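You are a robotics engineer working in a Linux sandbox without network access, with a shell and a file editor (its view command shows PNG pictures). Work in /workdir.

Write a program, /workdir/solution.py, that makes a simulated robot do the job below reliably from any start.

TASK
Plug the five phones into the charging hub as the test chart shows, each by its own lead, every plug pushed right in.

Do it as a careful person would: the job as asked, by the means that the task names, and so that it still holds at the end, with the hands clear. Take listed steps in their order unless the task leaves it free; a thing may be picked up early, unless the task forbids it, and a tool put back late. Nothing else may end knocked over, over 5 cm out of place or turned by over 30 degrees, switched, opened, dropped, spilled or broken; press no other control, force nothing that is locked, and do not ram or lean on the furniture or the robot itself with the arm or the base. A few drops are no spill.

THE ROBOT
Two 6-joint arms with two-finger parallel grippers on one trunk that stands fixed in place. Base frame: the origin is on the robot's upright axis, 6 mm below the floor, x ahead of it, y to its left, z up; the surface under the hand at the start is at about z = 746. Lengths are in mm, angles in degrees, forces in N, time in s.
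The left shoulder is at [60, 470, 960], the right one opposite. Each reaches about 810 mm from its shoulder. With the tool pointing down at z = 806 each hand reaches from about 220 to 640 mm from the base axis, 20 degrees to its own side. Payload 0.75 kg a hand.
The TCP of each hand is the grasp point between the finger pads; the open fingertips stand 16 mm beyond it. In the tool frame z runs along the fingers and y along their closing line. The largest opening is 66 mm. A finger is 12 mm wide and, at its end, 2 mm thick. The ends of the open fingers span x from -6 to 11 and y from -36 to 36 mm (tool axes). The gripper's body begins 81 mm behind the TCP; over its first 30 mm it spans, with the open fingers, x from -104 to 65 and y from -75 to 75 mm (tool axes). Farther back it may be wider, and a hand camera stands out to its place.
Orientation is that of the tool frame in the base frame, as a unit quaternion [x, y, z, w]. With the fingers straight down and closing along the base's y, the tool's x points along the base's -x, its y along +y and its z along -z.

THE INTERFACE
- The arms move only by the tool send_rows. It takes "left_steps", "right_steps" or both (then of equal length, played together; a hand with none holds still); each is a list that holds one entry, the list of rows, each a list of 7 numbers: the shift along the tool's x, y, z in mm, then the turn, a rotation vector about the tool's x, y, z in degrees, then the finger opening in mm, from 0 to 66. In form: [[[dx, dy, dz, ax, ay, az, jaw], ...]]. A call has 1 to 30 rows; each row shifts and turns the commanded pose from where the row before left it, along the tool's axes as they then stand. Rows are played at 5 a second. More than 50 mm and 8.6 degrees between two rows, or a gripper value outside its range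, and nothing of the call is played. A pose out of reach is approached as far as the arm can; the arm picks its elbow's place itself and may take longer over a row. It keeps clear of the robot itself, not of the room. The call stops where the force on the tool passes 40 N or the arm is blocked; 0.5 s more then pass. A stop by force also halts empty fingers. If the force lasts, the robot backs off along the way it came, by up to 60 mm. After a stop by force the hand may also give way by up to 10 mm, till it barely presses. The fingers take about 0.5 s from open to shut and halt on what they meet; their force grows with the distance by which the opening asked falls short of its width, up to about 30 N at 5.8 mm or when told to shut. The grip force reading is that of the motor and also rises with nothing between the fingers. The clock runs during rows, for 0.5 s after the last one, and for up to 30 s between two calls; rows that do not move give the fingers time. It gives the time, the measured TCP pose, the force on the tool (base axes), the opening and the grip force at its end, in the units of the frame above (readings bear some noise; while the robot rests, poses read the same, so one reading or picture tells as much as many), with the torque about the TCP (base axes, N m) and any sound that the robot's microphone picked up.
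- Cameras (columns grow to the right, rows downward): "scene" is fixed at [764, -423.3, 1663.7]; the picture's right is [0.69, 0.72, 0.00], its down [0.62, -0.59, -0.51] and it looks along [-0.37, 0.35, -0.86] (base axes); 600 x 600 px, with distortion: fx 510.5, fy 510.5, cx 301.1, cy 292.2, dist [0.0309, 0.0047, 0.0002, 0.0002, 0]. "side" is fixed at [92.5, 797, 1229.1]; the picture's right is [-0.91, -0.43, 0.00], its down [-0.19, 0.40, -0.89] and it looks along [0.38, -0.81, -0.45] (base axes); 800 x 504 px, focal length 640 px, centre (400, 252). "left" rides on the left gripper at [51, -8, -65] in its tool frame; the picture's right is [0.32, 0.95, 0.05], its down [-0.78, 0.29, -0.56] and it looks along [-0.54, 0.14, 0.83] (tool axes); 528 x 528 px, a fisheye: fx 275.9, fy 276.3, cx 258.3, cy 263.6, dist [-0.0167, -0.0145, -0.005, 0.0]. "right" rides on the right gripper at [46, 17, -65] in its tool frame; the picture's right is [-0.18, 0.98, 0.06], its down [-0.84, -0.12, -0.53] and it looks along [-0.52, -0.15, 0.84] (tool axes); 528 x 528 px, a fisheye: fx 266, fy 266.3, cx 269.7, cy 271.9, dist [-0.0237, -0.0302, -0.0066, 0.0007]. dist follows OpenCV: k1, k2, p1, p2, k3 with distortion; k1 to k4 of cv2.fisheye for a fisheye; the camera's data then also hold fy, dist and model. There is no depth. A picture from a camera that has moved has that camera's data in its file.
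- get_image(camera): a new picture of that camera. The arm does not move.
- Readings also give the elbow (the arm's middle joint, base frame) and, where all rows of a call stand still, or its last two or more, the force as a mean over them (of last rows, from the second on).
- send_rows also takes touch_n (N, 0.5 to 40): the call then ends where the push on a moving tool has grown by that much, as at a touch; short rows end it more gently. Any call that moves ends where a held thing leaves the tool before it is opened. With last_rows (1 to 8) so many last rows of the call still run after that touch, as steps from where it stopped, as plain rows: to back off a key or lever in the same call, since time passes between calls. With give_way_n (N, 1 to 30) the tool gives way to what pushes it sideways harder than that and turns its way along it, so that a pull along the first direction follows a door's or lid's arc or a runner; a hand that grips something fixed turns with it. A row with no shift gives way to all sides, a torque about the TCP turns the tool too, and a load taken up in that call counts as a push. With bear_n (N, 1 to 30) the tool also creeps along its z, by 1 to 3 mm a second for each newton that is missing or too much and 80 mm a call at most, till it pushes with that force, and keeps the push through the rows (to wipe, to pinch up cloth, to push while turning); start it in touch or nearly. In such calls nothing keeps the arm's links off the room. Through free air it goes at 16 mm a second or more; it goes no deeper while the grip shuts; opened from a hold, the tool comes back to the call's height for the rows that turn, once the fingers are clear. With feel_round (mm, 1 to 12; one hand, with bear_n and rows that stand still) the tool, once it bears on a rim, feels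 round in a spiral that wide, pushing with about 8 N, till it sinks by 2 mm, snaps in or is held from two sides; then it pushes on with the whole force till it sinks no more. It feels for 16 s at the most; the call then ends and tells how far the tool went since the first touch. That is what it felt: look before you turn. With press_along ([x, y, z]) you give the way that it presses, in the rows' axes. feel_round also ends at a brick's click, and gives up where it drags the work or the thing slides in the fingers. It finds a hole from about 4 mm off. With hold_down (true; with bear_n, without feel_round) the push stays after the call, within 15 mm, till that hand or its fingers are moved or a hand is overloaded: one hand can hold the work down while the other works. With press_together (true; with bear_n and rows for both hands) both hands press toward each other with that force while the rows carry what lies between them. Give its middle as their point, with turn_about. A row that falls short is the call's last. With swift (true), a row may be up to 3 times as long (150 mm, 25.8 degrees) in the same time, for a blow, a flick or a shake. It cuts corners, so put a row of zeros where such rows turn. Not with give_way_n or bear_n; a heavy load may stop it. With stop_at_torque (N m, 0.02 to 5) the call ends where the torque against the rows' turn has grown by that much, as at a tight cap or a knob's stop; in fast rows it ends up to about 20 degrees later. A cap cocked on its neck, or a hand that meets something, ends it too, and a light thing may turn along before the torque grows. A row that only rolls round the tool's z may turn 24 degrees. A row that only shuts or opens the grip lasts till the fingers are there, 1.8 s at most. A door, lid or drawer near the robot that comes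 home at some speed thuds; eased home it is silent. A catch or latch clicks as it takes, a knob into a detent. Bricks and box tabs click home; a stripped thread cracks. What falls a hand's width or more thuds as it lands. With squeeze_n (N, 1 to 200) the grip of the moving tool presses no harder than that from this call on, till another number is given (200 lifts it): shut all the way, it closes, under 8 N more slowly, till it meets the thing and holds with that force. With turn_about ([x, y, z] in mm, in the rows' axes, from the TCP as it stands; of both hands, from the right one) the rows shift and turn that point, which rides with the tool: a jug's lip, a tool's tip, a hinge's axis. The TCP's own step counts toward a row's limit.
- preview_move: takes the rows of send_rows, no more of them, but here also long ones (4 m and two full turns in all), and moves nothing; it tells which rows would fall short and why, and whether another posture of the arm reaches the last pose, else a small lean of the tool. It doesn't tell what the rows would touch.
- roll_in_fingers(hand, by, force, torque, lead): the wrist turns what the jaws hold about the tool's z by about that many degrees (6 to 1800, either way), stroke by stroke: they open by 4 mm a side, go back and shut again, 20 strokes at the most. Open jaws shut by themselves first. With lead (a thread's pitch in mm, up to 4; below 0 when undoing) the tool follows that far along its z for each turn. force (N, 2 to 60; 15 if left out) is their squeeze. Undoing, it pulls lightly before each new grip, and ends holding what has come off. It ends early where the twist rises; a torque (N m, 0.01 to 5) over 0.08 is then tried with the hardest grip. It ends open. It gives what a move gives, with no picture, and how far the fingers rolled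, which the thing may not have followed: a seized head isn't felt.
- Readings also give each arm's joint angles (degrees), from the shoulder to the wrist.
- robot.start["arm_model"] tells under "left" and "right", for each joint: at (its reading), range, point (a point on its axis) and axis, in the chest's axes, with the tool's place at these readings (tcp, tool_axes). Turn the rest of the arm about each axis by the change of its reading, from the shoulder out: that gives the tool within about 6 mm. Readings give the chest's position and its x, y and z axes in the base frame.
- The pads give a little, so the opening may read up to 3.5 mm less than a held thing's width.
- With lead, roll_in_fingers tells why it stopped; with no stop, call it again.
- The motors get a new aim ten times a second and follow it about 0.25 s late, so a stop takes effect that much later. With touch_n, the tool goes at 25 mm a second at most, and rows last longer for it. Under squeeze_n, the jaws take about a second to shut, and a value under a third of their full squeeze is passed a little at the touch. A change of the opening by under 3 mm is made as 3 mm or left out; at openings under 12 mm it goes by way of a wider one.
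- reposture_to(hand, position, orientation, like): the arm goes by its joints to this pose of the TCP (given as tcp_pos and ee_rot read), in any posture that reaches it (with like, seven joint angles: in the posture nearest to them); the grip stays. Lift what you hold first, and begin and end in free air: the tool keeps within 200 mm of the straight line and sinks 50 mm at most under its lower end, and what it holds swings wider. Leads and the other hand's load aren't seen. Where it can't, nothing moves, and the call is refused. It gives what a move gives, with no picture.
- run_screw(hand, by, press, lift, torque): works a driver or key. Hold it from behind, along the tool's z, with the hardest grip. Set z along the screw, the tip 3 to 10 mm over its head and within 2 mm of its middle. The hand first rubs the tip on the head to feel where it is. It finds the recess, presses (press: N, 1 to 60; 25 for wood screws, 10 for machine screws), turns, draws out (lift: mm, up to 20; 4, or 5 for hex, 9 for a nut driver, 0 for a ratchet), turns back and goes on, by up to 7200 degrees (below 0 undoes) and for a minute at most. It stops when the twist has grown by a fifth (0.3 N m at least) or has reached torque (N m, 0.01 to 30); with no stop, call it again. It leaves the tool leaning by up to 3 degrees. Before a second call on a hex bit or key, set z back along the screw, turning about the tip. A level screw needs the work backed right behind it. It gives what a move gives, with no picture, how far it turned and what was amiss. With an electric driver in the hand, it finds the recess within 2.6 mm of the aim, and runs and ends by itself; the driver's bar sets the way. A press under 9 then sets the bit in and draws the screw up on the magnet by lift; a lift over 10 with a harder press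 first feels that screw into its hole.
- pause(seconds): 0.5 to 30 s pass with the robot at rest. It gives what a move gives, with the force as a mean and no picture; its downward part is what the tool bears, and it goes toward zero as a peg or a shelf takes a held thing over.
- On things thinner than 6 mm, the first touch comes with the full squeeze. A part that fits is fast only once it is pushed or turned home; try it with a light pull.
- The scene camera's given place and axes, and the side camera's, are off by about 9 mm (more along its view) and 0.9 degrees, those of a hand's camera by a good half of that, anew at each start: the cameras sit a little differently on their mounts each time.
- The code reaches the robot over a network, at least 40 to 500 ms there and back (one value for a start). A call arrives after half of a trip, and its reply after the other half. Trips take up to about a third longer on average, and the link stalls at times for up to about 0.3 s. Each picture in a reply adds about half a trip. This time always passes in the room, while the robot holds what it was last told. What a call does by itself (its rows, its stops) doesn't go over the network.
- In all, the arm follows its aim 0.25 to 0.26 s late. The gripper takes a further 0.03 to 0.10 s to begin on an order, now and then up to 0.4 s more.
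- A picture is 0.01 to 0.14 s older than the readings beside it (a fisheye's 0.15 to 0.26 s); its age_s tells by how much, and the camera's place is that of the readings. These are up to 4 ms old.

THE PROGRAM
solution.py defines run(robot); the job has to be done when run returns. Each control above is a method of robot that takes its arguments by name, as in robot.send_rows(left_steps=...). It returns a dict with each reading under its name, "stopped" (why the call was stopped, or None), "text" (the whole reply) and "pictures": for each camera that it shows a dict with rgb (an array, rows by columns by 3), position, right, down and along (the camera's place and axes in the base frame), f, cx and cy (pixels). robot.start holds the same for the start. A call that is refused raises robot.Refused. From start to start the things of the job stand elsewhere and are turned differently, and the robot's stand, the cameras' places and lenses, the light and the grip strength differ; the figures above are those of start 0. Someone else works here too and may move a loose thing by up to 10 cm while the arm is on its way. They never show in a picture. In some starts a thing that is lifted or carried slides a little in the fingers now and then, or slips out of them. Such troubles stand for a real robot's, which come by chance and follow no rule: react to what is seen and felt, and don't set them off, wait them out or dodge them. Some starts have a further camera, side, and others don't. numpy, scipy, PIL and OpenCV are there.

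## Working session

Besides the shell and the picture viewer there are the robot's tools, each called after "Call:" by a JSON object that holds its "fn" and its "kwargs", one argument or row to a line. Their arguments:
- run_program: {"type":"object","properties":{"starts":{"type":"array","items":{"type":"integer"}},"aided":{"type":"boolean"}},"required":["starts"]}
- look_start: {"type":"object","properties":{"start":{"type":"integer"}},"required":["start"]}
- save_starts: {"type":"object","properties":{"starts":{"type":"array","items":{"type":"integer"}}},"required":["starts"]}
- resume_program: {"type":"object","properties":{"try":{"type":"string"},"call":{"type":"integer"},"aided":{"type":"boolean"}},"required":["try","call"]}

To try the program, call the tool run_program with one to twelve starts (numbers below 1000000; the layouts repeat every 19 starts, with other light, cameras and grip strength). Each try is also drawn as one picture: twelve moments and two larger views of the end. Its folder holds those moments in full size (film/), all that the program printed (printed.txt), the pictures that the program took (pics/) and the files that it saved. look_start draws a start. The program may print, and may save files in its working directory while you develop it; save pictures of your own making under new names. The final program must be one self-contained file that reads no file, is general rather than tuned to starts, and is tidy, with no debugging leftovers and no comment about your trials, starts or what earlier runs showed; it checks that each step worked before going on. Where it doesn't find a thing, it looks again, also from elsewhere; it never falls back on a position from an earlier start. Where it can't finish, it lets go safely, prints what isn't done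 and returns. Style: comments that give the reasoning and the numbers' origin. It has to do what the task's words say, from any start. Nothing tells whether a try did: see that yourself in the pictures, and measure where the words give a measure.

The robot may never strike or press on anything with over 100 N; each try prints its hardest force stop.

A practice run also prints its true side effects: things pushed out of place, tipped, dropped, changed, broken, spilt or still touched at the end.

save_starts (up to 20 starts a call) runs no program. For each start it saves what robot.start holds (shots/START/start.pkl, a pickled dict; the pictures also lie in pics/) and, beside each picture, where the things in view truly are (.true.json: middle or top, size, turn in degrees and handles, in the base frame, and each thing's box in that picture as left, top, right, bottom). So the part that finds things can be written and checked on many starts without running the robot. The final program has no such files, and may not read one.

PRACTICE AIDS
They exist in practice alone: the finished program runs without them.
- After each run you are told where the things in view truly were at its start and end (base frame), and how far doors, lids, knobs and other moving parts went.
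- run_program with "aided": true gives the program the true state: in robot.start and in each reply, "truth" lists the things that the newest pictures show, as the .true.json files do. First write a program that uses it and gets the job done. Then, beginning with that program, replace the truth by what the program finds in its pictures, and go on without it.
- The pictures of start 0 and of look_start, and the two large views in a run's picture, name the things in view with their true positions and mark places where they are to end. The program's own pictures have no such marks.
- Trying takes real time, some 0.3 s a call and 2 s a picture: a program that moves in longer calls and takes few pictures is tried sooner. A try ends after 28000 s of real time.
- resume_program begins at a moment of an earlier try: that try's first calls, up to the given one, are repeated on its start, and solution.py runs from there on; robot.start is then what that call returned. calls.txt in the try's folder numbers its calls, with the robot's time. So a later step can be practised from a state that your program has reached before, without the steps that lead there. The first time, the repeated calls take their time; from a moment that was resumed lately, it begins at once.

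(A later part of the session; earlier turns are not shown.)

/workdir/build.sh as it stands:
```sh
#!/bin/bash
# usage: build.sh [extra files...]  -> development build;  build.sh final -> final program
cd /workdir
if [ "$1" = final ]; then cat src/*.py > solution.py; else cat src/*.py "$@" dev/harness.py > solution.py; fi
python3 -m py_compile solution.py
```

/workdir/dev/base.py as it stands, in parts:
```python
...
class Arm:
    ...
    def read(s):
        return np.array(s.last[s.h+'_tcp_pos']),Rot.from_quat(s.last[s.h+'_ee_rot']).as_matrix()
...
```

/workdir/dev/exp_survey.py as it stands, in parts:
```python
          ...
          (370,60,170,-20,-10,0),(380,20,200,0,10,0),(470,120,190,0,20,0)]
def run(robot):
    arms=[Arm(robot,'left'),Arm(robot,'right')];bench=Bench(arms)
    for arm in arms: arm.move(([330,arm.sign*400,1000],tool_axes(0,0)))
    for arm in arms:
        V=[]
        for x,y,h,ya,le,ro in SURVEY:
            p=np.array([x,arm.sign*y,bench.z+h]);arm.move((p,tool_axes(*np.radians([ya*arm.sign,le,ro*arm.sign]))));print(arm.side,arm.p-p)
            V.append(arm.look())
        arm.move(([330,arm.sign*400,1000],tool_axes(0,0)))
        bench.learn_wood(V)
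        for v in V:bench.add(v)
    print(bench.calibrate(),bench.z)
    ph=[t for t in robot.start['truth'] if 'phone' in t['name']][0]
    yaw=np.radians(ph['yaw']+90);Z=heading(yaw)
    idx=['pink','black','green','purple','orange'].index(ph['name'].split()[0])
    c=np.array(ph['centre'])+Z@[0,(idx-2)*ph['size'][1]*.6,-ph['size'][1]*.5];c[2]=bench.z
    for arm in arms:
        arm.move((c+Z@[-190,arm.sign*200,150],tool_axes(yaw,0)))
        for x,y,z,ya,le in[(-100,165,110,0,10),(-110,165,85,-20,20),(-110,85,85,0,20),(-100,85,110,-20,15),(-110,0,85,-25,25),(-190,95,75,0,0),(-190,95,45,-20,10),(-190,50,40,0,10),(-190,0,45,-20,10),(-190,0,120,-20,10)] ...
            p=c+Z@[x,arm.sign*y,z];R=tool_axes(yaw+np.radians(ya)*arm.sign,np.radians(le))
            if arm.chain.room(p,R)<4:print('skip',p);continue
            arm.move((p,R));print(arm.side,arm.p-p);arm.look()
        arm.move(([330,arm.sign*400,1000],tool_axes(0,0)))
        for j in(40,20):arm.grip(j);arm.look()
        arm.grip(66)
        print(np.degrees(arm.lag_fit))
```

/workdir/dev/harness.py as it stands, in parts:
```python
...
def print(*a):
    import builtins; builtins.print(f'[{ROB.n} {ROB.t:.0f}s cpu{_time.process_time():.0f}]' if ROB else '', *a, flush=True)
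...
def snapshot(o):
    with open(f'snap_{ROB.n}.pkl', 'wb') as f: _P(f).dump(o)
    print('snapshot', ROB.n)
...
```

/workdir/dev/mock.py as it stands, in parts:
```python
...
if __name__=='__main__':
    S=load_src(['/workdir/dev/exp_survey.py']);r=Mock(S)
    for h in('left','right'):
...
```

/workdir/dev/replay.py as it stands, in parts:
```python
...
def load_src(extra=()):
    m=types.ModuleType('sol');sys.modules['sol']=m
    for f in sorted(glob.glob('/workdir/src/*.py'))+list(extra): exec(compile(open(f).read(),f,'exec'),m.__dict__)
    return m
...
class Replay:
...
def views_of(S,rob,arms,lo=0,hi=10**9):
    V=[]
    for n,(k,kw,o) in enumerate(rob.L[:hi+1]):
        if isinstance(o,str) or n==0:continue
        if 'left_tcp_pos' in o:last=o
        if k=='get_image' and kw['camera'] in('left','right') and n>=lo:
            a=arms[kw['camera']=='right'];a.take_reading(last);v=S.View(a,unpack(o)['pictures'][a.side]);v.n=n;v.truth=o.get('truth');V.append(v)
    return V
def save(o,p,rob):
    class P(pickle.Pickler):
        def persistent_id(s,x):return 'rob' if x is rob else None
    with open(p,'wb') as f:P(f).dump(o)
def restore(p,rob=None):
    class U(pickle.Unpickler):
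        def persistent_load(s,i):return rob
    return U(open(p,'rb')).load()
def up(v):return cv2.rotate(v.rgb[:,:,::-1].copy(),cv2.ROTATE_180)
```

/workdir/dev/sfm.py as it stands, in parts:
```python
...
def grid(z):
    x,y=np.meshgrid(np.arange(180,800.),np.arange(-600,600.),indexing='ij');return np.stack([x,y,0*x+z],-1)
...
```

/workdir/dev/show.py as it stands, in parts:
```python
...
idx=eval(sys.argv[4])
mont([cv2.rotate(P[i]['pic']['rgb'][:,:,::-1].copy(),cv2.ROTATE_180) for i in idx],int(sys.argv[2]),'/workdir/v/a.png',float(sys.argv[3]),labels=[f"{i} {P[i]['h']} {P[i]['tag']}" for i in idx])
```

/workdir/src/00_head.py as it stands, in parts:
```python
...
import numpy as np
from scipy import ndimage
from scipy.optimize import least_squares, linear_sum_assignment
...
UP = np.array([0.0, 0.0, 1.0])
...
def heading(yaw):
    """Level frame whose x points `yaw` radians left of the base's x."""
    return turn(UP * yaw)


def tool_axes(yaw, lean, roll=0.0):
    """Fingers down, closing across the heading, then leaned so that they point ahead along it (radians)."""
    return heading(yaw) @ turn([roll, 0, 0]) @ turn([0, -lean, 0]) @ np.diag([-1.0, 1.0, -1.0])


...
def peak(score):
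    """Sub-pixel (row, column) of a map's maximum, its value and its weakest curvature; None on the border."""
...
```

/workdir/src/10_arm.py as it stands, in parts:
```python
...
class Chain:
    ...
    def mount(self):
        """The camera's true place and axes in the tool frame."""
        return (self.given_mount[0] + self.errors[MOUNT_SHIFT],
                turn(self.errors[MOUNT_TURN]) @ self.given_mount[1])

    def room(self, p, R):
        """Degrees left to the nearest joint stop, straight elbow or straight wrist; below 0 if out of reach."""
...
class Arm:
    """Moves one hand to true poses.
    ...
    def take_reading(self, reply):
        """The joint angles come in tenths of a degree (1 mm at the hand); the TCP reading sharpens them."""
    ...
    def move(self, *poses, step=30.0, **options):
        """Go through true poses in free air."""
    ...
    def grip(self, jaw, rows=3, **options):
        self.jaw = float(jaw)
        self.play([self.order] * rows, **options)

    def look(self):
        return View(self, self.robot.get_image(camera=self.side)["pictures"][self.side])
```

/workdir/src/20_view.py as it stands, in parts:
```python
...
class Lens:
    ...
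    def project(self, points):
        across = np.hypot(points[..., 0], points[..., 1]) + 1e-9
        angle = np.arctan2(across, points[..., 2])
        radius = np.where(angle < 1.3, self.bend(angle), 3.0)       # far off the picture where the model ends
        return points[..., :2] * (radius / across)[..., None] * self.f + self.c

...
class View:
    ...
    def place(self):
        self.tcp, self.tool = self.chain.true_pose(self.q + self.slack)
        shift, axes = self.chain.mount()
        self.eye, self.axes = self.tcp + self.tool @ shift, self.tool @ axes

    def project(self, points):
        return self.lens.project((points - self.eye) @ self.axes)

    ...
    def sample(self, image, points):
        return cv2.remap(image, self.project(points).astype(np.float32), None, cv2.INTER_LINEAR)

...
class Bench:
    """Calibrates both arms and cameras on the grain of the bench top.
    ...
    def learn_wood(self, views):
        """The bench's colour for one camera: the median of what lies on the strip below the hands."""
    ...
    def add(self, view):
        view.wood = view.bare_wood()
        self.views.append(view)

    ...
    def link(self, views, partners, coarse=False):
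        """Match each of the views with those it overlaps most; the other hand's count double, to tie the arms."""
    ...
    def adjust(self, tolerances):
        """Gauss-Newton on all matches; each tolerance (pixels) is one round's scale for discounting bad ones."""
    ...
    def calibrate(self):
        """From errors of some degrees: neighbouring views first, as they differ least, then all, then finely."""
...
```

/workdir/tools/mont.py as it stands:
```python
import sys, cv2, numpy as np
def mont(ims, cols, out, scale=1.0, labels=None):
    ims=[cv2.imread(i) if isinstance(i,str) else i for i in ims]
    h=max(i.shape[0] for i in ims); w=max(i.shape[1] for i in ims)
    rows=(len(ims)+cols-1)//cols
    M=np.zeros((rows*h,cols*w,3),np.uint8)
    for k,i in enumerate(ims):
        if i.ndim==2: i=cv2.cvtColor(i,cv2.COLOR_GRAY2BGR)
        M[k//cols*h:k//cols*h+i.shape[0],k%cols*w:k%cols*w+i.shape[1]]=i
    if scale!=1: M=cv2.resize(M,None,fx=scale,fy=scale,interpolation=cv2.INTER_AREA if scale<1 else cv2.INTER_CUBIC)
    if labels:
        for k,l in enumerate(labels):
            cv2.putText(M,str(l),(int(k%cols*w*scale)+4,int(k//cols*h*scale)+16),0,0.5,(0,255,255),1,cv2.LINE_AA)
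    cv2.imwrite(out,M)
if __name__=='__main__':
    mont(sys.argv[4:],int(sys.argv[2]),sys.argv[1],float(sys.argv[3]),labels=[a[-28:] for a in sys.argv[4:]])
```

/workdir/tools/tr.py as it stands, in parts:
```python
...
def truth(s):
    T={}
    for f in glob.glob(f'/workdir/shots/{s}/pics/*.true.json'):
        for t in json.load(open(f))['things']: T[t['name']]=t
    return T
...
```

```bash
cd /workdir && cat > dev/t1.py <<'E'
from replay import *
S=load_src()
for run in ['007_start7','007_start1']:
    rob=Replay(run);arms=[S.Arm(rob,'left'),S.Arm(rob,'right')];bench=S.Bench(arms)
    V=views_of(S,rob,arms)
    for a in arms:
        own=[v for v in V if v.side==a.side][:14];bench.learn_wood(own)
        for v in own:bench.add(v)
    print(bench.calibrate(),bench.z)
    rest=[v for v in V if v not in bench.views]
    for v in rest:v.place()
    save((arms,bench,V),f'/workdir/v/{run}.pkl',rob)
    mont([up(v) for v in rest[:12]],4,f'/workdir/v/{run}_close.png',0.9,[v.n for v in rest[:12]])
E
cd dev && python3 t1.py
```

```text
0.09935052978481304 733.7466726089227
0.1088592229993164 737.7704320441459
```

View /workdir/v/007_start7_close.png

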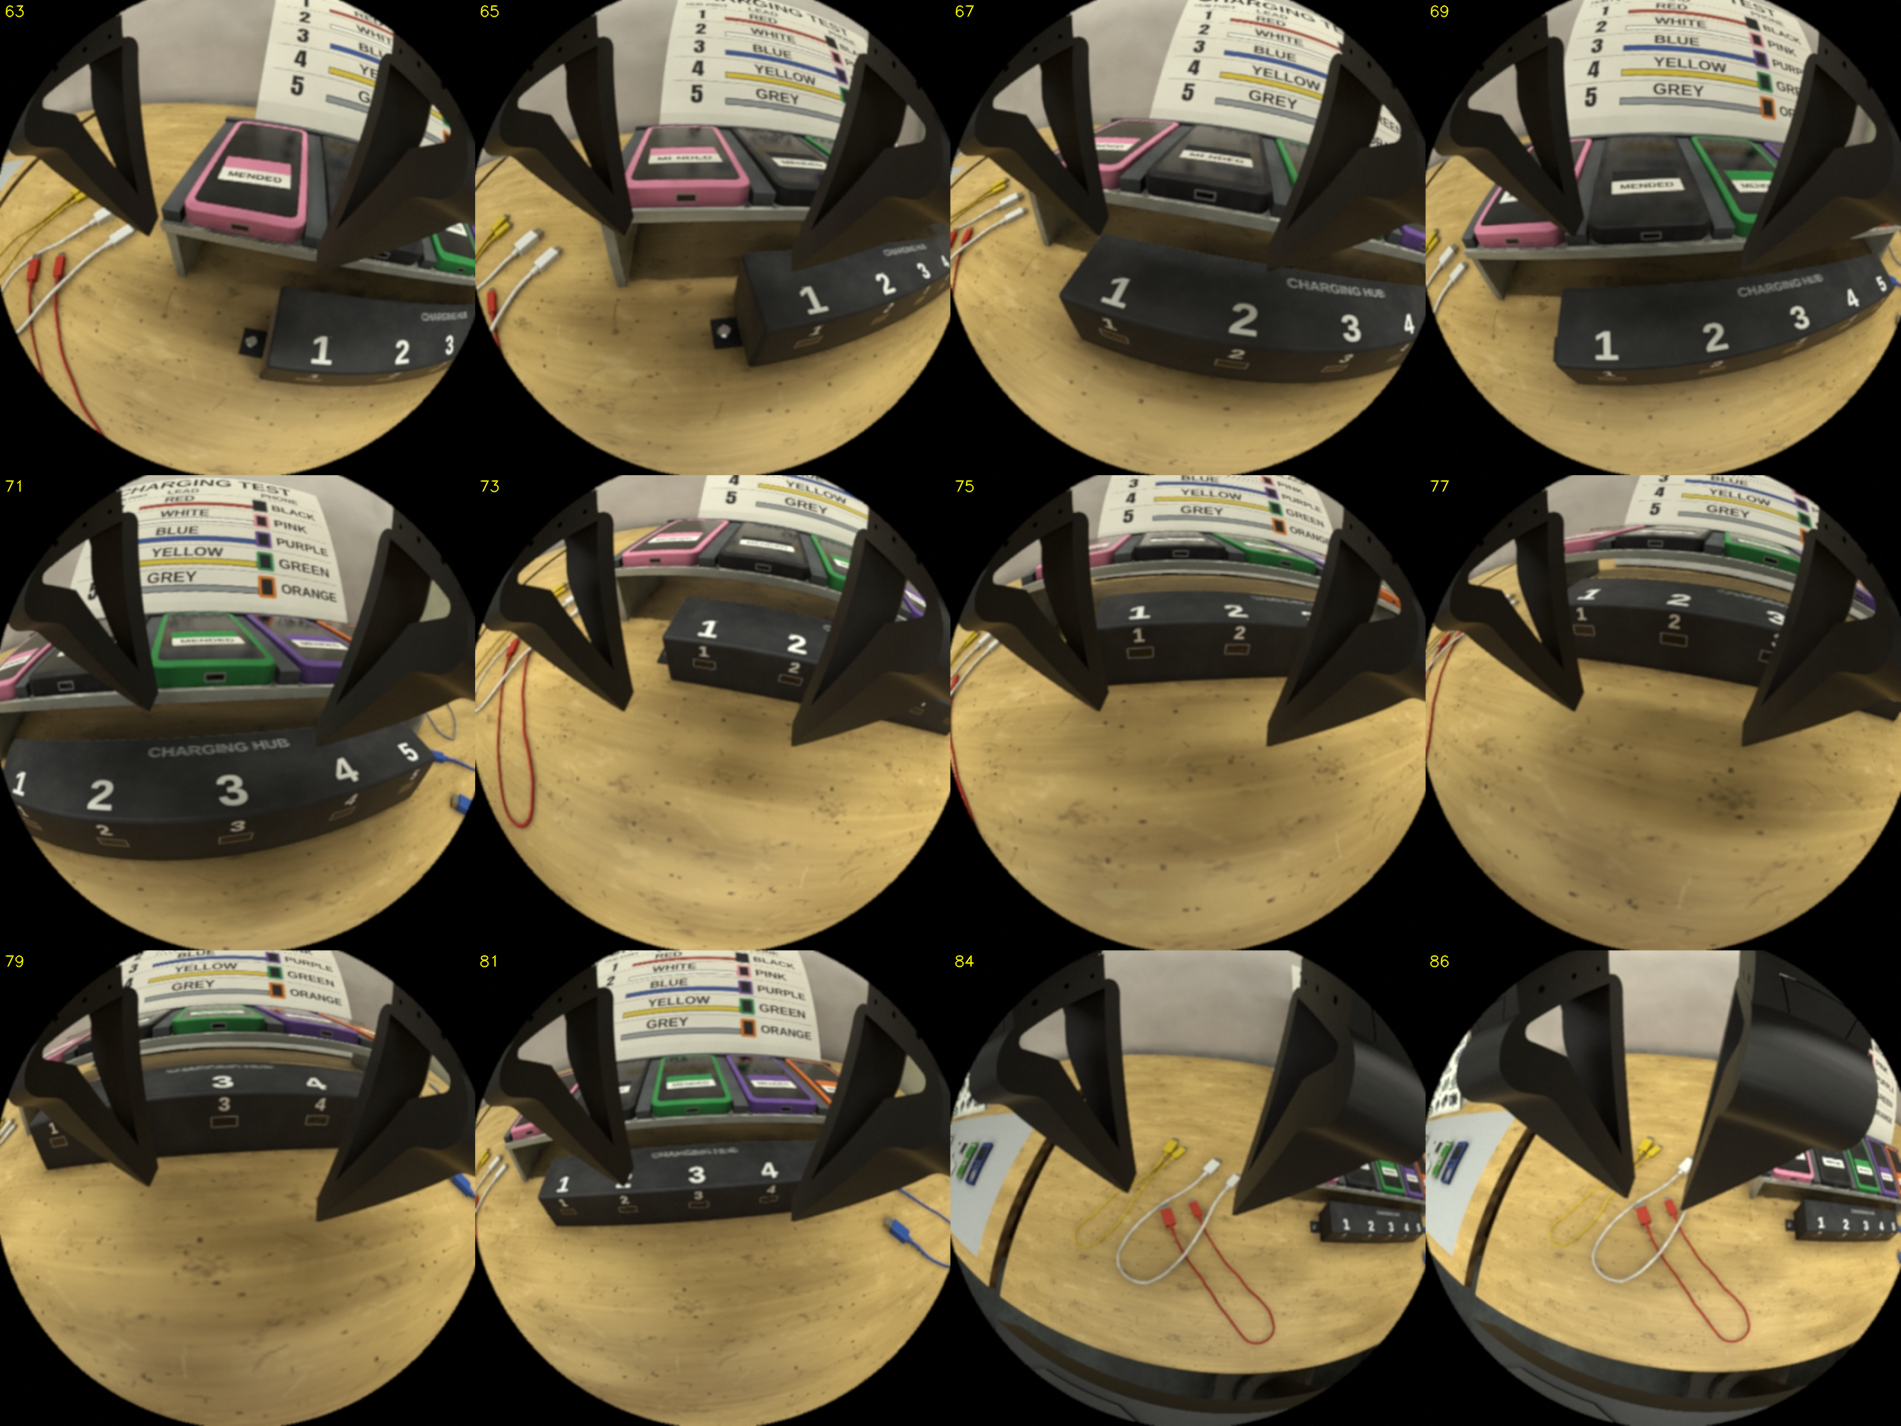

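```bash
cd /workdir/dev && cat > t2.py <<'E'
from replay import *
S=load_src()
run=sys.argv[1]
rob=Replay(run);arms,bench,V=restore(f'/workdir/v/{run}.pkl',rob)
ph=[t for t in rob.start['truth'] if 'phone' in t['name']][0];print(ph)
yaw=np.radians(ph['yaw']+90);Z=S.heading(yaw)
idx=['pink','black','green','purple','orange'].index(ph['name'].split()[0])
c=np.array(ph['centre'])+Z@[0,(idx-2)*ph['size'][1]*.6,-ph['size'][1]*.5];c[2]=bench.z
rest=[v for v in V if v not in bench.views and v.width>60]
def ortho(v,z,res=0.7):
    u,w=np.meshgrid(np.arange(230,-230,-res),np.arange(90,-190,-res))
    P=c+np.stack([w,u,np.full_like(u,z)],-1)@Z.T
    return v.sample(v.rgb,P)[:,:,::-1]
sel=[v for v in bench.views if abs(v.eye[1]-c[1])<170]
mont([ortho(v,z) for v in sel[:3] for z in (38,74)],2,'/workdir/v/a.png')
E
python3 t2.py 007_start7
```

```text
{'name': 'purple phone', 'centre': [574.0, -1.0, 802.0], 'size': [70.0, 141.0, 14.0], 'yaw': -86.0, 'tilt': 0, 'foot_top_z': [796.0, 809.0]}
```

View /workdir/v/a.png

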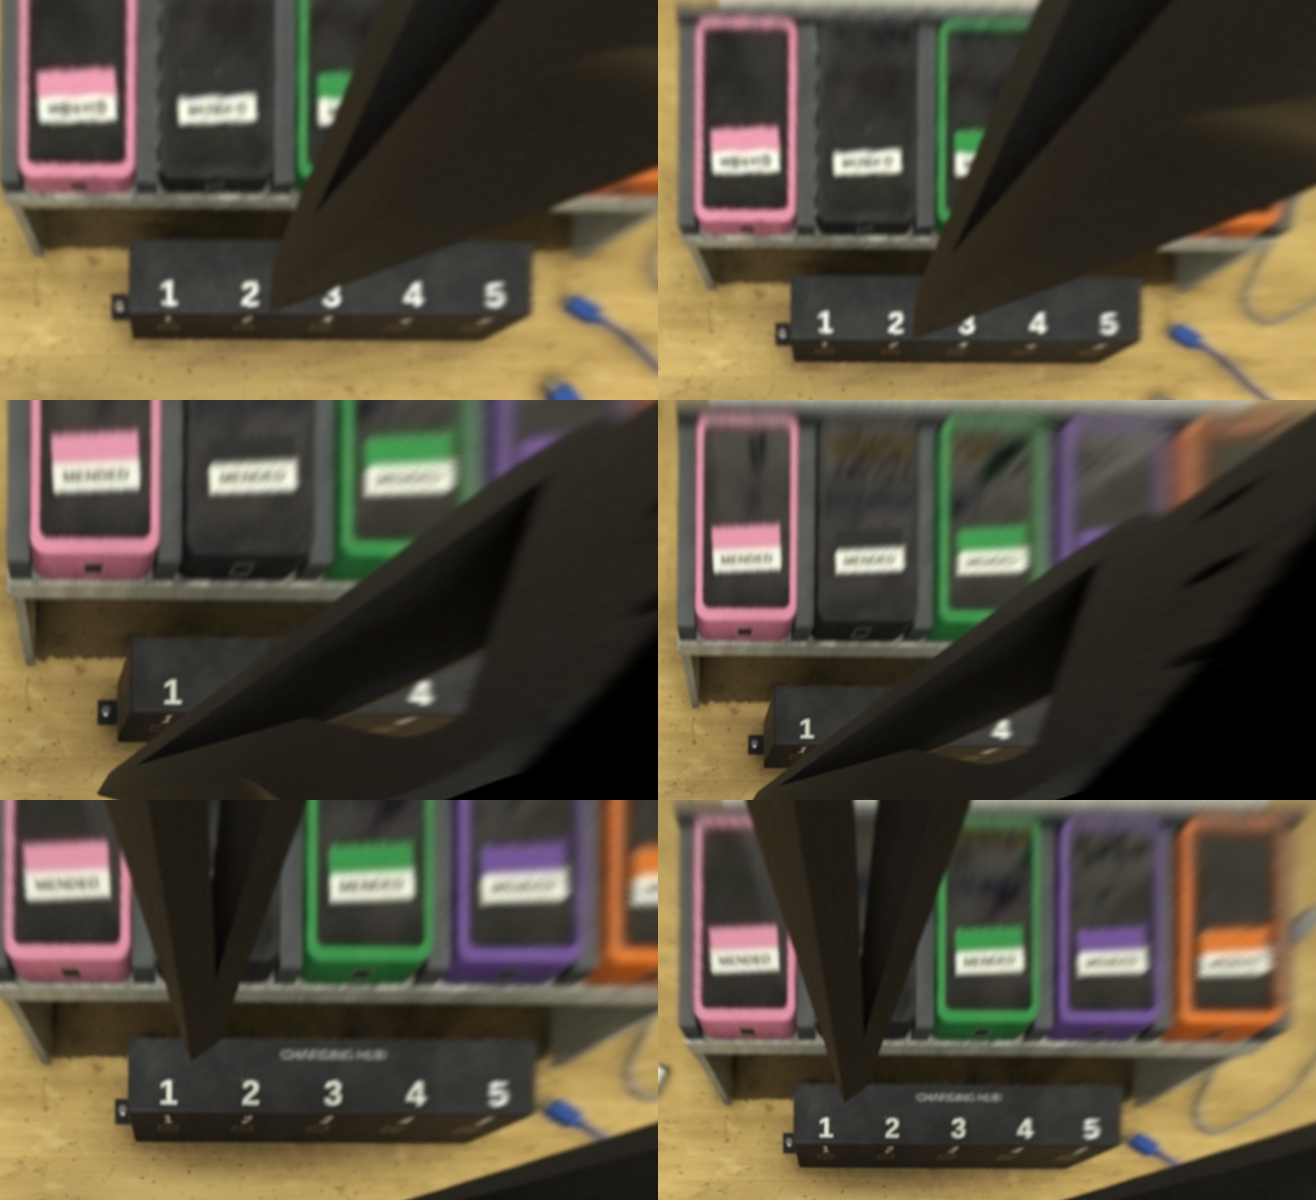

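```bash
cd /workdir/dev && cat >> t2.py <<'E'
def face(v,w,y0,z0,hw=40,hh=20,res=0.25):
    u,z=np.meshgrid(np.arange(y0+hw,y0-hw,-res),np.arange(z0+hh,z0-hh,-res))
    P=c+np.stack([np.full_like(u,w),u,z],-1)@Z.T
    return cv2.remap(v.rgb,v.project(P).astype(np.float32),None,cv2.INTER_CUBIC)[:,:,::-1]
g=lambda i:np.clip(255*(i/255.)**0.6,0,255).astype(np.uint8)
sel=[v for v in rest if v.n in(67,73,75,77)]
sel2=[v for v in rest if v.n in(67,69,71,73)]
sel3=[v for v in rest if v.n in(71,79,81,94)]
mont([g(face(v,-129,55,20)) for v in sel]+[g(face(v,-70,84,68)) for v in sel2]+[g(face(v,-70,0,68)) for v in sel3]+[g(face(v,-70,168,68)) for v in rest if v.n in (63,65,69,73)],4,'/workdir/v/a.png')
E
python3 t2.py 007_start7
```

```text
{'name': 'purple phone', 'centre': [574.0, -1.0, 802.0], 'size': [70.0, 141.0, 14.0], 'yaw': -86.0, 'tilt': 0, 'foot_top_z': [796.0, 809.0]}
```

View /workdir/v/a.png

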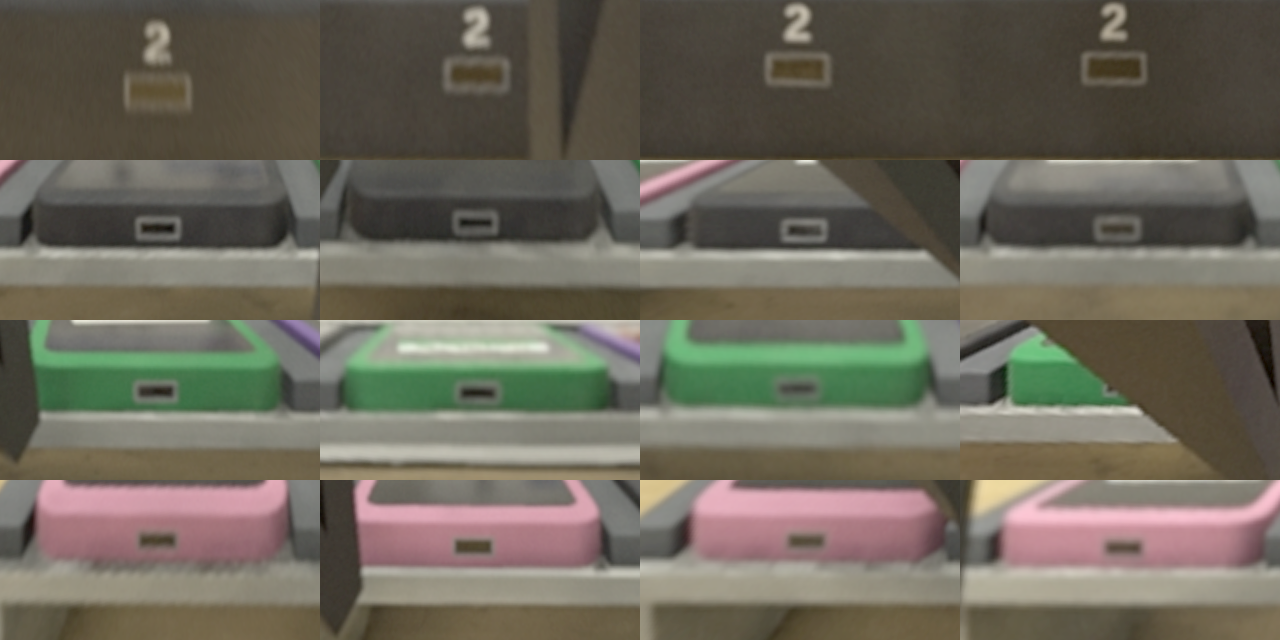

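```bash
cd /workdir && cat > src/30_ports.py <<'E'
# ---------------------------------------------------------------- ports

# Outer size of a port's metal rim and the rim's thickness, as measured in rectified pictures at scale 1.
PORT_SIZE = {"wide": np.array([15.5, 8.0]), "slim": np.array([11.0, 5.3])}
RIM = 1.1


def plane_grid(centre, across, up, half_width, half_height, step):
    """Points of a picture-like grid on a plane: columns run along `across`, rows against `up`."""
    columns, rows = (np.arange(-round(half / step), round(half / step) + 1) * step for half in (half_width, half_height))
    return centre + columns[None, :, None] * across - rows[:, None, None] * up


def soft_box(size, half, step, sigma):
    """A blurred rectangle on the same kind of grid."""
    x, y = (np.arange(-round(h / step), round(h / step) + 1) * step for h in half)
    x, y = (special.ndtr((t + s / 2) / w) - special.ndtr((t - s / 2) / w) for t, s, w in zip((x, y), size, sigma))
    return np.outer(y, x).astype(np.float32)


class Port:
    """A socket in an upright face; a plug goes in along `axes[:, 0]`."""

    def __init__(self, name, kind, centre, yaw, scale):
        self.name, self.kind, self.centre, self.yaw, self.scale = name, kind, centre, yaw, scale
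        self.sightings = []

    @property
    def axes(self):
        return heading(self.yaw)

    def sight(self, view, reach):
        """Pixel of the port's middle in a view and the share of the picture there that rim and hole explain."""
        step, size = 0.2, PORT_SIZE[self.kind] * self.scale
        line = (self.centre - view.eye) @ self.axes
        distance = np.linalg.norm(line)
        if line[0] < 0.35 * distance:
            return None, 0.0
        # About a pixel of blur, stretched where the face is seen at a slant.
        sigma = 0.85 * distance / view.lens.f[0] * np.hypot(line[0], line[1:]) / line[0]
        half = size / 2 + [2.5, 1.2]
        hole = soft_box(size - 2 * RIM, half, step, sigma)
        rim = soft_box(size, half, step, sigma) - hole
        patterns = np.linalg.qr(np.c_[np.ones(hole.size), hole.ravel(), rim.ravel()])[0].T[1:]
        points = plane_grid(self.centre, -self.axes[:, 1], UP, *(half + reach), step)
        patch = np.sqrt(view.sample(view.rgb.astype(np.float32), points))

        def slide(image, pattern):
            return cv2.matchTemplate(image, pattern.reshape(hole.shape).astype(np.float32), cv2.TM_CCORR)

        explained, total, ones = 0.0, 0.02 * hole.size, np.ones_like(hole)
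        for channel in cv2.split(patch - patch.mean((0, 1))):
            explained += sum(slide(channel, pattern) ** 2 for pattern in patterns)
            total += slide(channel ** 2, ones) - slide(channel, ones) ** 2 / hole.size
        bright_rim = slide(patch[..., 2].copy(), rim / rim.sum() - hole / hole.sum()) > 0
        best = peak(explained / total * bright_rim)
        if best is None:
            return None, 0.0
        row, column = best[0] + (np.array(hole.shape) - points.shape[:2]) / 2
        return view.project(self.centre - step * (column * self.axes[:, 1] + row * UP)), best[1]


E
sed -i 's/^from scipy import ndimage/from scipy import ndimage, special/' src/00_head.py
cd dev && cat > t3.py <<'E'
from replay import *
S=load_src()
run=sys.argv[1]
rob=Replay(run);arms,bench,V=restore(f'/workdir/v/{run}.pkl',rob)
ph=[t for t in rob.start['truth'] if 'phone' in t['name']][0];print(ph)
yaw=np.radians(ph['yaw']+90);Z=S.heading(yaw);sc=ph['size'][1]/135
idx=['pink','black','green','purple','orange'].index(ph['name'].split()[0])
c=np.array(ph['centre'])+Z@[0,(idx-2)*ph['size'][1]*.6,0];c[2]=bench.z
rest=[v for v in V if v not in bench.views and v.width>60]
if len(sys.argv)>2:
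    for v in rest:bench.add(v)
    bench.link(rest,4);print(bench.adjust([2,.6,.3,.3]),bench.z)
from scipy.optimize import least_squares
P=[S.Port(f'h{k}','wide',c+Z@np.array([-126,(2-k)*55,22])*sc,yaw,sc) for k in range(5)]+[S.Port(f'p{k}','slim',c+Z@np.array([-66,(2-k)*81,66])*sc,yaw,sc) for k in range(5)]
for p in P:
  for it in range(2):
    ob=[]
    for v in rest:
        if np.linalg.norm(v.eye-p.centre)>200:continue
        px,s=p.sight(v,np.array([5,5]) if it==0 else np.array([2,2]))
        if s>0.5:ob.append((v,px,s))
    r=least_squares(lambda x:np.concatenate([v.project(x)-px for v,px,s in ob]),p.centre,loss='soft_l1',f_scale=.5)
    p.centre=r.x
  print(p.name,p.centre,(p.centre-c)@Z/sc,' '.join(f'{v.n}{v.side[0]}:{s:.2f}({e[0]:.1f},{e[1]:.1f})' for (v,px,s),e in zip(ob,r.fun.reshape(-1,2))))
save((arms,bench,V,P),f'/workdir/v/{run}_p.pkl',rob)
E
python3 t3.py 007_start7; python3 t3.py 007_start7 1;python3 t3.py 007_start1 1
```

```text
{'name': 'purple phone', 'centre': [574.0, -1.0, 802.0], 'size': [70.0, 141.0, 14.0], 'yaw': -86.0, 'tilt': 0, 'foot_top_z': [796.0, 809.0]}
h0 [428.44 186.73 758.68] [-126.49  108.02   23.87] 65l:0.84(-0.1,0.2) 67l:0.84(-0.2,0.2) 73l:0.75(0.2,-0.3) 75l:0.74(-0.2,-0.2) 77l:0.83(1.6,0.1) 79l:0.86(-0.2,0.0)
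h1 [432.01 130.79 758.77] [-126.81   54.36   23.96] 67l:0.84(-0.2,0.3) 71l:0.80(-0.0,-0.1) 73l:0.77(0.1,-0.2) 75l:0.78(-0.3,-0.1) 77l:0.72(1.5,0.1) 81l:0.77(-0.3,-0.0)
h2 [435.42  75.2  759.11] [-127.27    1.04   24.28] 67l:0.85(0.0,0.3) 71l:0.76(-0.2,-0.1) 79l:0.76(0.4,0.4) 81l:0.73(0.3,0.1) 94r:0.76(-0.4,-1.5)
h3 [439.6   19.53 759.  ] [-127.    -52.42   24.18] 71l:0.82(-0.2,1.1) 79l:0.77(0.8,1.0) 94r:0.71(-0.2,-0.4) 98r:0.68(-0.1,-0.3) 100r:0.75(0.1,-0.1) 102r:0.69(0.1,-0.4)
h4 [443.01 -36.39 759.09] [-127.47 -106.05   24.26] 92r:0.80(-0.2,0.9) 94r:0.78(-0.2,-0.4) 98r:0.79(-0.0,-0.2) 100r:0.74(0.1,0.1)
p0 [490.34 247.87 802.82] [-63.29 162.28  66.13] 63l:0.93(0.0,0.2) 65l:0.92(-0.2,-0.2) 69l:0.85(0.1,0.0)
p1 [495.67 163.4  803.08] [-63.84  81.25  66.38] 67l:0.85(-0.1,0.1) 69l:0.83(-0.1,-0.1) 71l:0.89(0.0,0.8) 73l:0.85(0.1,-0.3) 75l:0.86(-0.3,-0.3) 77l:0.85(1.0,-0.2)
p2 [499.37  79.16 803.54] [-65.93   0.55  66.83] 71l:0.85(-0.8,0.2) 77l:0.85(0.6,0.1) 79l:0.80(-0.1,0.1) 102r:0.93(0.4,-0.7)
p3 [506.63  -4.91 803.67] [-64.6  -80.23  66.95] 90r:0.91(0.1,0.3) 94r:0.92(-0.2,-0.3) 96r:0.91(0.0,0.1) 98r:0.88(-0.2,-0.1) 100r:0.94(0.3,0.1)
p4 [512.16 -89.27 803.16] [ -64.96 -161.18   66.46] 90r:0.88(-0.0,-0.1) 92r:0.92(-0.1,0.4) 96r:0.87(0.2,-0.3)
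{'name': 'purple phone', 'centre': [574.0, -1.0, 802.0], 'size': [70.0, 141.0, 14.0], 'yaw': -86.0, 'tilt': 0, 'foot_top_z': [796.0, 809.0]}
0.10689226950042081 733.4091982567335
h0 [428.69 186.57 758.32] [-126.26  107.85   23.53] 65l:0.84(0.1,-0.1) 67l:0.84(-0.1,-0.1) 73l:0.75(-0.0,-0.0) 75l:0.74(0.0,0.2) 77l:0.83(0.1,-0.0) 79l:0.86(-0.1,0.1)
h1 [432.18 130.73 758.41] [-126.66   54.29   23.61] 67l:0.82(0.1,-0.1) 71l:0.81(-0.1,0.0) 73l:0.77(0.0,0.1) 75l:0.78(0.0,0.1) 77l:0.73(-0.0,0.1) 81l:0.77(-0.1,-0.0)
h2 [435.74  74.91 758.38] [-126.99    0.73   23.59] 71l:0.79(-0.1,-0.0) 79l:0.76(-0.0,-0.0) 81l:0.74(0.2,-0.1) 94r:0.79(-0.0,0.1)
h3 [439.3   19.09 758.33] [-127.31  -52.81   23.54] 71l:0.82(0.0,-0.0) 79l:0.76(-0.0,-0.0) 94r:0.70(-0.1,0.1) 98r:0.68(-0.0,-0.0) 100r:0.74(0.2,-0.0) 102r:0.70(0.0,0.1)
h4 [442.79 -36.71 758.32] [-127.7  -106.34   23.53] 92r:0.76(-0.0,-0.0) 94r:0.75(-0.1,0.0) 98r:0.79(0.0,0.0) 100r:0.71(0.2,-0.0)
p0 [490.59 247.67 802.54] [-63.06 162.08  65.87] 63l:0.93(0.0,-0.0) 65l:0.93(-0.0,-0.1) 69l:0.85(0.0,0.1)
p1 [495.84 163.33 802.76] [-63.68  81.17  66.07] 67l:0.85(0.2,-0.1) 69l:0.83(-0.1,-0.1) 71l:0.89(-0.1,0.3) 73l:0.85(0.1,0.0) 75l:0.86(-0.1,0.0) 77l:0.84(0.1,-0.1)
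p2 [501.12  79.1  802.7 ] [-64.26   0.37  66.02] 71l:0.87(-0.1,0.0) 77l:0.86(0.1,-0.0) 79l:0.81(-0.1,-0.1) 102r:0.93(0.1,0.1)
p3 [506.5   -5.18 802.7 ] [-64.75 -80.48  66.02] 90r:0.91(-0.1,0.0) 94r:0.92(-0.1,0.1) 96r:0.91(0.0,-0.0) 98r:0.89(-0.1,-0.0) 100r:0.94(0.4,-0.0)
p4 [511.98 -89.48 802.6 ] [ -65.15 -161.37   65.92] 90r:0.88(-0.1,-0.0) 92r:0.92(0.1,-0.1) 96r:0.87(-0.0,0.1)
{'name': 'purple phone', 'centre': [570.0, -131.0, 807.0], 'size': [72.0, 143.0, 14.0], 'yaw': -94.0, 'tilt': 0, 'foot_top_z': [800.0, 814.0]}
0.11174194227579011 737.971870473669
h0 [451.08  75.48 762.81] [-125.59  105.62   23.64] 73l:0.68(0.1,0.0) 75l:0.58(-0.0,0.1) 77l:0.63(0.0,-0.1)
h1 [446.82  19.75 762.94] [-125.93   52.86   23.77] 71l:0.58(-0.1,-0.0) 73l:0.53(-0.1,-0.0) 75l:0.62(0.1,0.1) 77l:0.54(0.1,0.1) 98r:0.76(-0.1,-0.0) 106r:0.74(0.1,-0.0)
h2 [442.55 -36.07 763.07] [-126.28    0.01   23.88] 71l:0.54(0.0,-0.1) 79l:0.57(-0.1,0.1) 81l:0.60(0.1,-0.1) 94r:0.81(-0.2,0.0) 98r:0.67(0.0,0.0) 106r:0.70(0.1,0.1) 108r:0.62(0.2,-0.0)
h3 [438.37 -91.8  762.98] [-126.54  -52.76   23.8 ] 79l:0.57(-0.0,0.1) 94r:0.71(-0.2,0.1) 98r:0.72(0.2,-0.0) 100r:0.72(0.0,-0.0) 102r:0.68(0.1,-0.1) 104r:0.66(-0.0,0.1) 108r:0.75(0.0,-0.1)
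h4 [ 434.14 -147.55  762.95] [-126.86 -105.53   23.77] 92r:0.79(-0.1,-0.0) 94r:0.79(-0.2,-0.0) 100r:0.74(-0.0,-0.0) 102r:0.66(0.1,-0.0) 104r:0.53(0.4,0.0) 106r:0.79(-0.1,0.0)
p0 [519.47 130.67 808.42] [-64.81 162.1   66.7 ] 63l:0.95(-0.1,-0.0) 65l:0.94(0.0,-0.1) 69l:0.89(0.1,0.1)
p1 [512.91  44.84 808.64] [-65.35  80.84  66.9 ] 67l:0.90(0.1,-0.0) 69l:0.87(-0.2,0.0) 71l:0.89(-0.1,0.0) 73l:0.89(-0.0,-0.0) 75l:0.90(0.1,0.1) 77l:0.89(0.3,0.0) 94r:0.90(-0.2,-0.1)
p2 [506.62 -40.88 808.53] [-65.62  -0.3   66.8 ] 63l:0.86(-0.1,0.1) 71l:0.92(-0.1,0.0) 77l:0.88(0.0,0.1) 79l:0.94(-0.1,-0.0) 90r:0.82(-0.1,-0.0) 98r:0.89(0.2,-0.0) 104r:0.93(-0.1,0.0) 106r:0.89(0.1,-0.2)
p3 [ 500.1  -126.55  808.54] [-66.12 -81.41  66.81] 79l:0.88(0.0,0.2) 90r:0.77(-0.2,0.0) 94r:0.90(-0.1,0.0) 96r:0.87(0.0,-0.2) 98r:0.89(0.2,0.1) 100r:0.85(-0.1,-0.0) 102r:0.90(0.2,0.0) 104r:0.84(-0.0,0.0)
p4 [ 493.89 -212.28  808.4 ] [ -66.33 -162.56   66.68] 90r:0.86(-0.2,0.1) 92r:0.86(0.1,-0.1) 96r:0.86(0.1,0.0)
```

```bash
cd /workdir/dev && cat > t4.py <<'E'
from replay import *
S=load_src()
ims=[]
for run in ['007_start7','007_start1']:
    rob=Replay(run);arms,bench,V,P=restore(f'/workdir/v/{run}_p.pkl',rob)
    for a in arms:
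        print(a.chain.mount()[0],np.degrees(a.chain.errors[:6]))
        for v in [v for v in V if v.side==a.side and v.width<60]+[[v for v in V if v.side==a.side][8]]:
          for sg in(1,-1):
            pts=np.array([[x,sg*(v.width/2+d),16] for x in(6,-6) for d in (0,2)]+[[0,sg*v.width/2,0],[6,sg*v.width/2,0]])
            px=v.project(v.tcp+pts@v.tool.T);c=px[:4].mean(0).round().astype(int)+[0,12];k=4;h=26
            im=cv2.resize(v.rgb[c[1]-h:c[1]+h,c[0]-h:c[0]+h,::-1],None,fx=k,fy=k,interpolation=cv2.INTER_CUBIC)
            im=np.clip(255*(im/255.)**0.6,0,255).astype(np.uint8)
            for i,p in enumerate(px):cv2.circle(im,tuple(((p-c+h+.5)*k).astype(int)),2,(0,0,255) if i<2 else (255,255,0) if i<4 else (0,255,0),-1)
            ims.append(cv2.rotate(im,cv2.ROTATE_180))
mont(ims,6,'/workdir/v/a.png')
E
python3 t4.py
```

```text
[ 50.89 -14.41 -66.08] [-0.16  0.2   0.36  0.52 -1.33 -1.13]
[ 61.27  16.67 -69.83] [-0.68  0.05  0.59  1.87 -1.36 -2.88]
[ 43.44 -19.52 -69.78] [ 0.69 -0.44 -0.35 -1.77 -0.63  1.93]
[ 54.24  15.86 -65.1 ] [-0.69 -0.39  0.29  1.26 -0.34  3.34]
```

View /workdir/v/a.png

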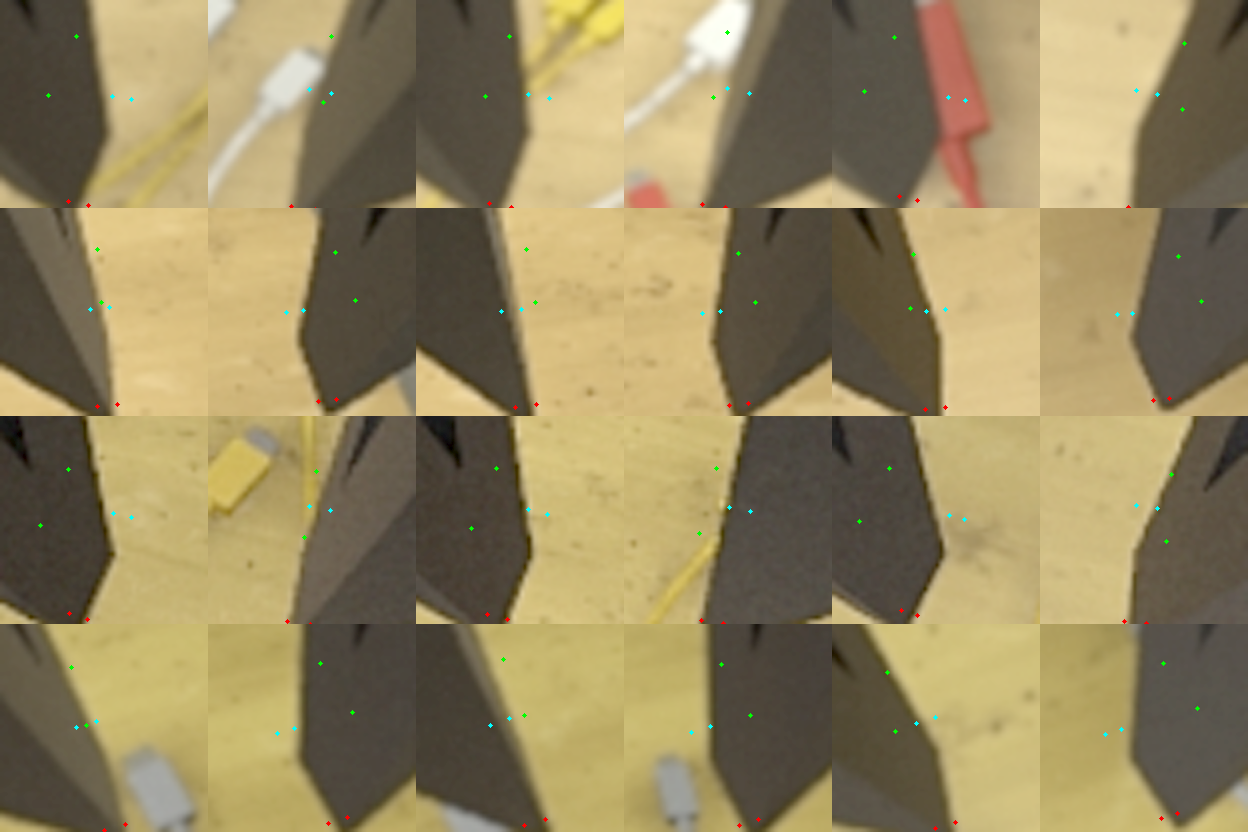

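```bash
cd /workdir/dev && cat > t5.py <<'E'
from replay import *
S=load_src()
src=open('/workdir/dev/exp_survey.py').read().replace("def run(robot):","def run(robot):\n    global arms,bench")
S.print=lambda *a:0
exec(src,S.__dict__)
for run in ['007_start7','007_start1']:
    rob=Replay(run);S.run(rob);print(rob.n)
    arms,bench,V,P=restore(f'/workdir/v/{run}_p.pkl',rob)
    for a,b in zip(arms,S.arms):
        for k in 'order jaw way trim lags lag_fit'.split():setattr(a,k,getattr(b,k))
        a.take_reading(b.reply)
    T={t['name']:t for t in rob.start['truth']}
    save((arms,bench,P,T),f'/workdir/v/{run}_s.pkl',rob)
    print([(n,t['centre'],t['yaw']+90,t['size']) for n,t in T.items() if 'plug' in n])
E
python3 t5.py
cat > exp_g1.py <<'E'
def hold_pose(point, yaw, lean):
    """pose with the near fingertip corner 1 mm above the bench"""
    R=tool_axes(yaw,lean)
    return point-R@np.array([2,0,12.0]),R
def run(robot):
    arms,bench,P,T=restore('/workdir/v/007_start7_s.pkl')
    L,Rr=arms
    t=T['wide red plug'];yaw=np.radians(t['yaw']+90);c=np.array(t['centre']);lean=np.radians(30)
    R=tool_axes(yaw,lean)
    low=min((R@np.array([x,0,16.]))[2] for x in(6,-3))
    p=c-R@np.array([2,0,12.0])-heading(yaw)[:,0]*4;p[2]=bench.z-low+0.5
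    L.jaw=30
    L.move((p+UP*60,R));v=L.look();print(L.p-p)
    L.move((p+UP*15,R),step=15);print(L.p-p);L.look()
    L.move((p,R),step=5);print(L.p-p,L.force);L.look()
    L.grip(0,5);print(L.p-p,L.width,L.reply['left_finger_force'],L.force);L.look()
    L.move((p+UP*60,R),step=15);L.look();print(L.width,robot.truth['wide red plug'],(np.array(robot.truth['wide red plug']['centre'])-L.p)@L.R)
    port=P[0];R=tool_axes(port.yaw,lean)
    p=port.centre-port.axes[:,0]*45-R@np.array([2,0,12.0])
    L.move((p+UP*30,R),(p,R));L.look();print(L.width,robot.truth['wide red plug'],(np.array(robot.truth['wide red plug']['centre'])-L.p)@L.R)
    o=port.centre+port.axes@[-60,-130,40];Ro=tool_axes(np.radians(85),np.radians(35));print(Rr.chain.room(o,Ro))
    Rr.move((o+[0,-100,100],Ro),(o,Ro));Rr.look()
    snapshot((arms,bench,P,T))
E
cd .. && ./build.sh dev/exp_g1.py
```

```text
108
[('wide red plug', [421.0, 450.0, 738.0], 33.0, [17.0, 9.0, 44.0]), ('slim red plug', [443.0, 414.0, 737.0], 33.0, [12.0, 7.0, 39.0]), ('wide white plug', [523.0, 405.0, 738.0], -27.0, [17.0, 9.0, 44.0]), ('slim white plug', [503.0, 368.0, 737.0], -27.0, [12.0, 7.0, 39.0]), ('wide blue plug', [398.0, -129.0, 738.0], 41.0, [17.0, 9.0, 44.0]), ('slim blue plug', [472.0, -139.0, 737.0], 63.0, [12.0, 7.0, 39.0]), ('wide yellow plug', [551.0, 482.0, 738.0], -12.0, [17.0, 9.0, 44.0]), ('slim yellow plug', [540.0, 465.0, 737.0], -30.0, [12.0, 7.0, 39.0]), ('wide grey plug', [709.0, -285.0, 738.0], -32.0, [17.0, 9.0, 44.0]), ('slim grey plug', [653.0, -337.0, 737.0], -2.0, [12.0, 7.0, 39.0])]
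114
[('wide red plug', [635.0, 270.0, 741.0], 24.0, [17.0, 9.0, 44.0]), ('slim red plug', [604.0, 221.0, 740.0], 25.0, [13.0, 7.0, 39.0]), ('wide white plug', [398.0, 252.0, 741.0], 29.0, [17.0, 9.0, 44.0]), ('slim white plug', [453.0, 251.0, 740.0], 37.0, [13.0, 7.0, 39.0]), ('wide blue plug', [438.0, -244.0, 741.0], 6.0, [17.0, 9.0, 44.0]), ('slim blue plug', [385.0, -302.0, 740.0], 24.0, [13.0, 7.0, 39.0]), ('wide yellow plug', [476.0, 403.0, 741.0], -26.0, [17.0, 9.0, 44.0]), ('slim yellow plug', [560.0, 391.0, 740.0], 12.0, [13.0, 7.0, 39.0]), ('wide grey plug', [471.0, -381.0, 741.0], 11.0, [17.0, 9.0, 44.0]), ('slim grey plug', [486.0, -469.0, 740.0], -9.0, [13.0, 7.0, 39.0])]
```

Call:
{"fn": "resume_program", "kwargs": {
  "try": "007_start7",
  "call": 108,
  "aided": true
}}

```text
start 7: the program ran to its end; ended at 176 s after 14 calls; force stops 0; side effects: tr red lead a is still touched; picture: runs/008_start7/film.png
truly, at the start (base frame, mm): red test lead middle [337.0, 349.0, 735.0]; wide red plug middle [421.0, 450.0, 738.0], turned -57.0 degrees; slim red plug middle [443.0, 414.0, 737.0], turned -57.0 degrees; white test lead middle [403.0, 443.0, 737.0]; wide white plug middle [523.0, 405.0, 738.0], turned -117.0 degrees; slim white plug middle [503.0, 368.0, 737.0], turned -117.0 degrees; blue test lead middle [369.0, -238.0, 735.0]; wide blue plug middle [398.0, -129.0, 738.0], turned -49.0 degrees; slim blue plug middle [472.0, -139.0, 737.0], turned -27.0 degrees; yellow test lead middle [432.0, 526.0, 735.0]; wide yellow plug middle [551.0, 482.0, 738.0], turned -102.0 degrees; slim yellow plug middle [540.0, 465.0, 737.0], turned -120.0 degrees; grey test lead middle [571.0, -255.0, 735.0]; wide grey plug middle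 [709.0, -285.0, 738.0], turned -122.0 degrees; slim grey plug middle [653.0, -337.0, 737.0], turned -92.0 degrees; purple phone middle [574.0, -1.0, 802.0], turned -86.0 degrees
truly, at the end (base frame, mm): red test lead middle [324.0, 288.0, 739.0]; wide red plug middle [388.0, 185.0, 755.0], turned -86.0 degrees; slim red plug middle [438.0, 373.0, 737.0], turned -51.0 degrees; white test lead middle [391.0, 328.0, 737.0]; wide white plug middle [503.0, 409.0, 738.0], turned -67.0 degrees; slim white plug middle [502.0, 358.0, 737.0], turned -63.0 degrees; blue test lead middle [369.0, -238.0, 735.0]; wide blue plug middle [398.0, -129.0, 738.0], turned -49.0 degrees; slim blue plug middle [472.0, -139.0, 737.0], turned -27.0 degrees; yellow test lead middle [432.0, 526.0, 735.0]; wide yellow plug middle [551.0, 482.0, 738.0], turned -102.0 degrees; slim yellow plug middle [540.0, 465.0, 737.0], turned -120.0 degrees; grey test lead middle [571.0, -255.0, 735.0]; wide grey plug middle [709.0, -285.0, 738.0], turned -122.0 degrees; slim grey plug middle [653.0, -337.0, 737.0], turned -92.0 degrees; black phone middle [563.0, 168.0, 802.0], turned -86.0 degrees
```

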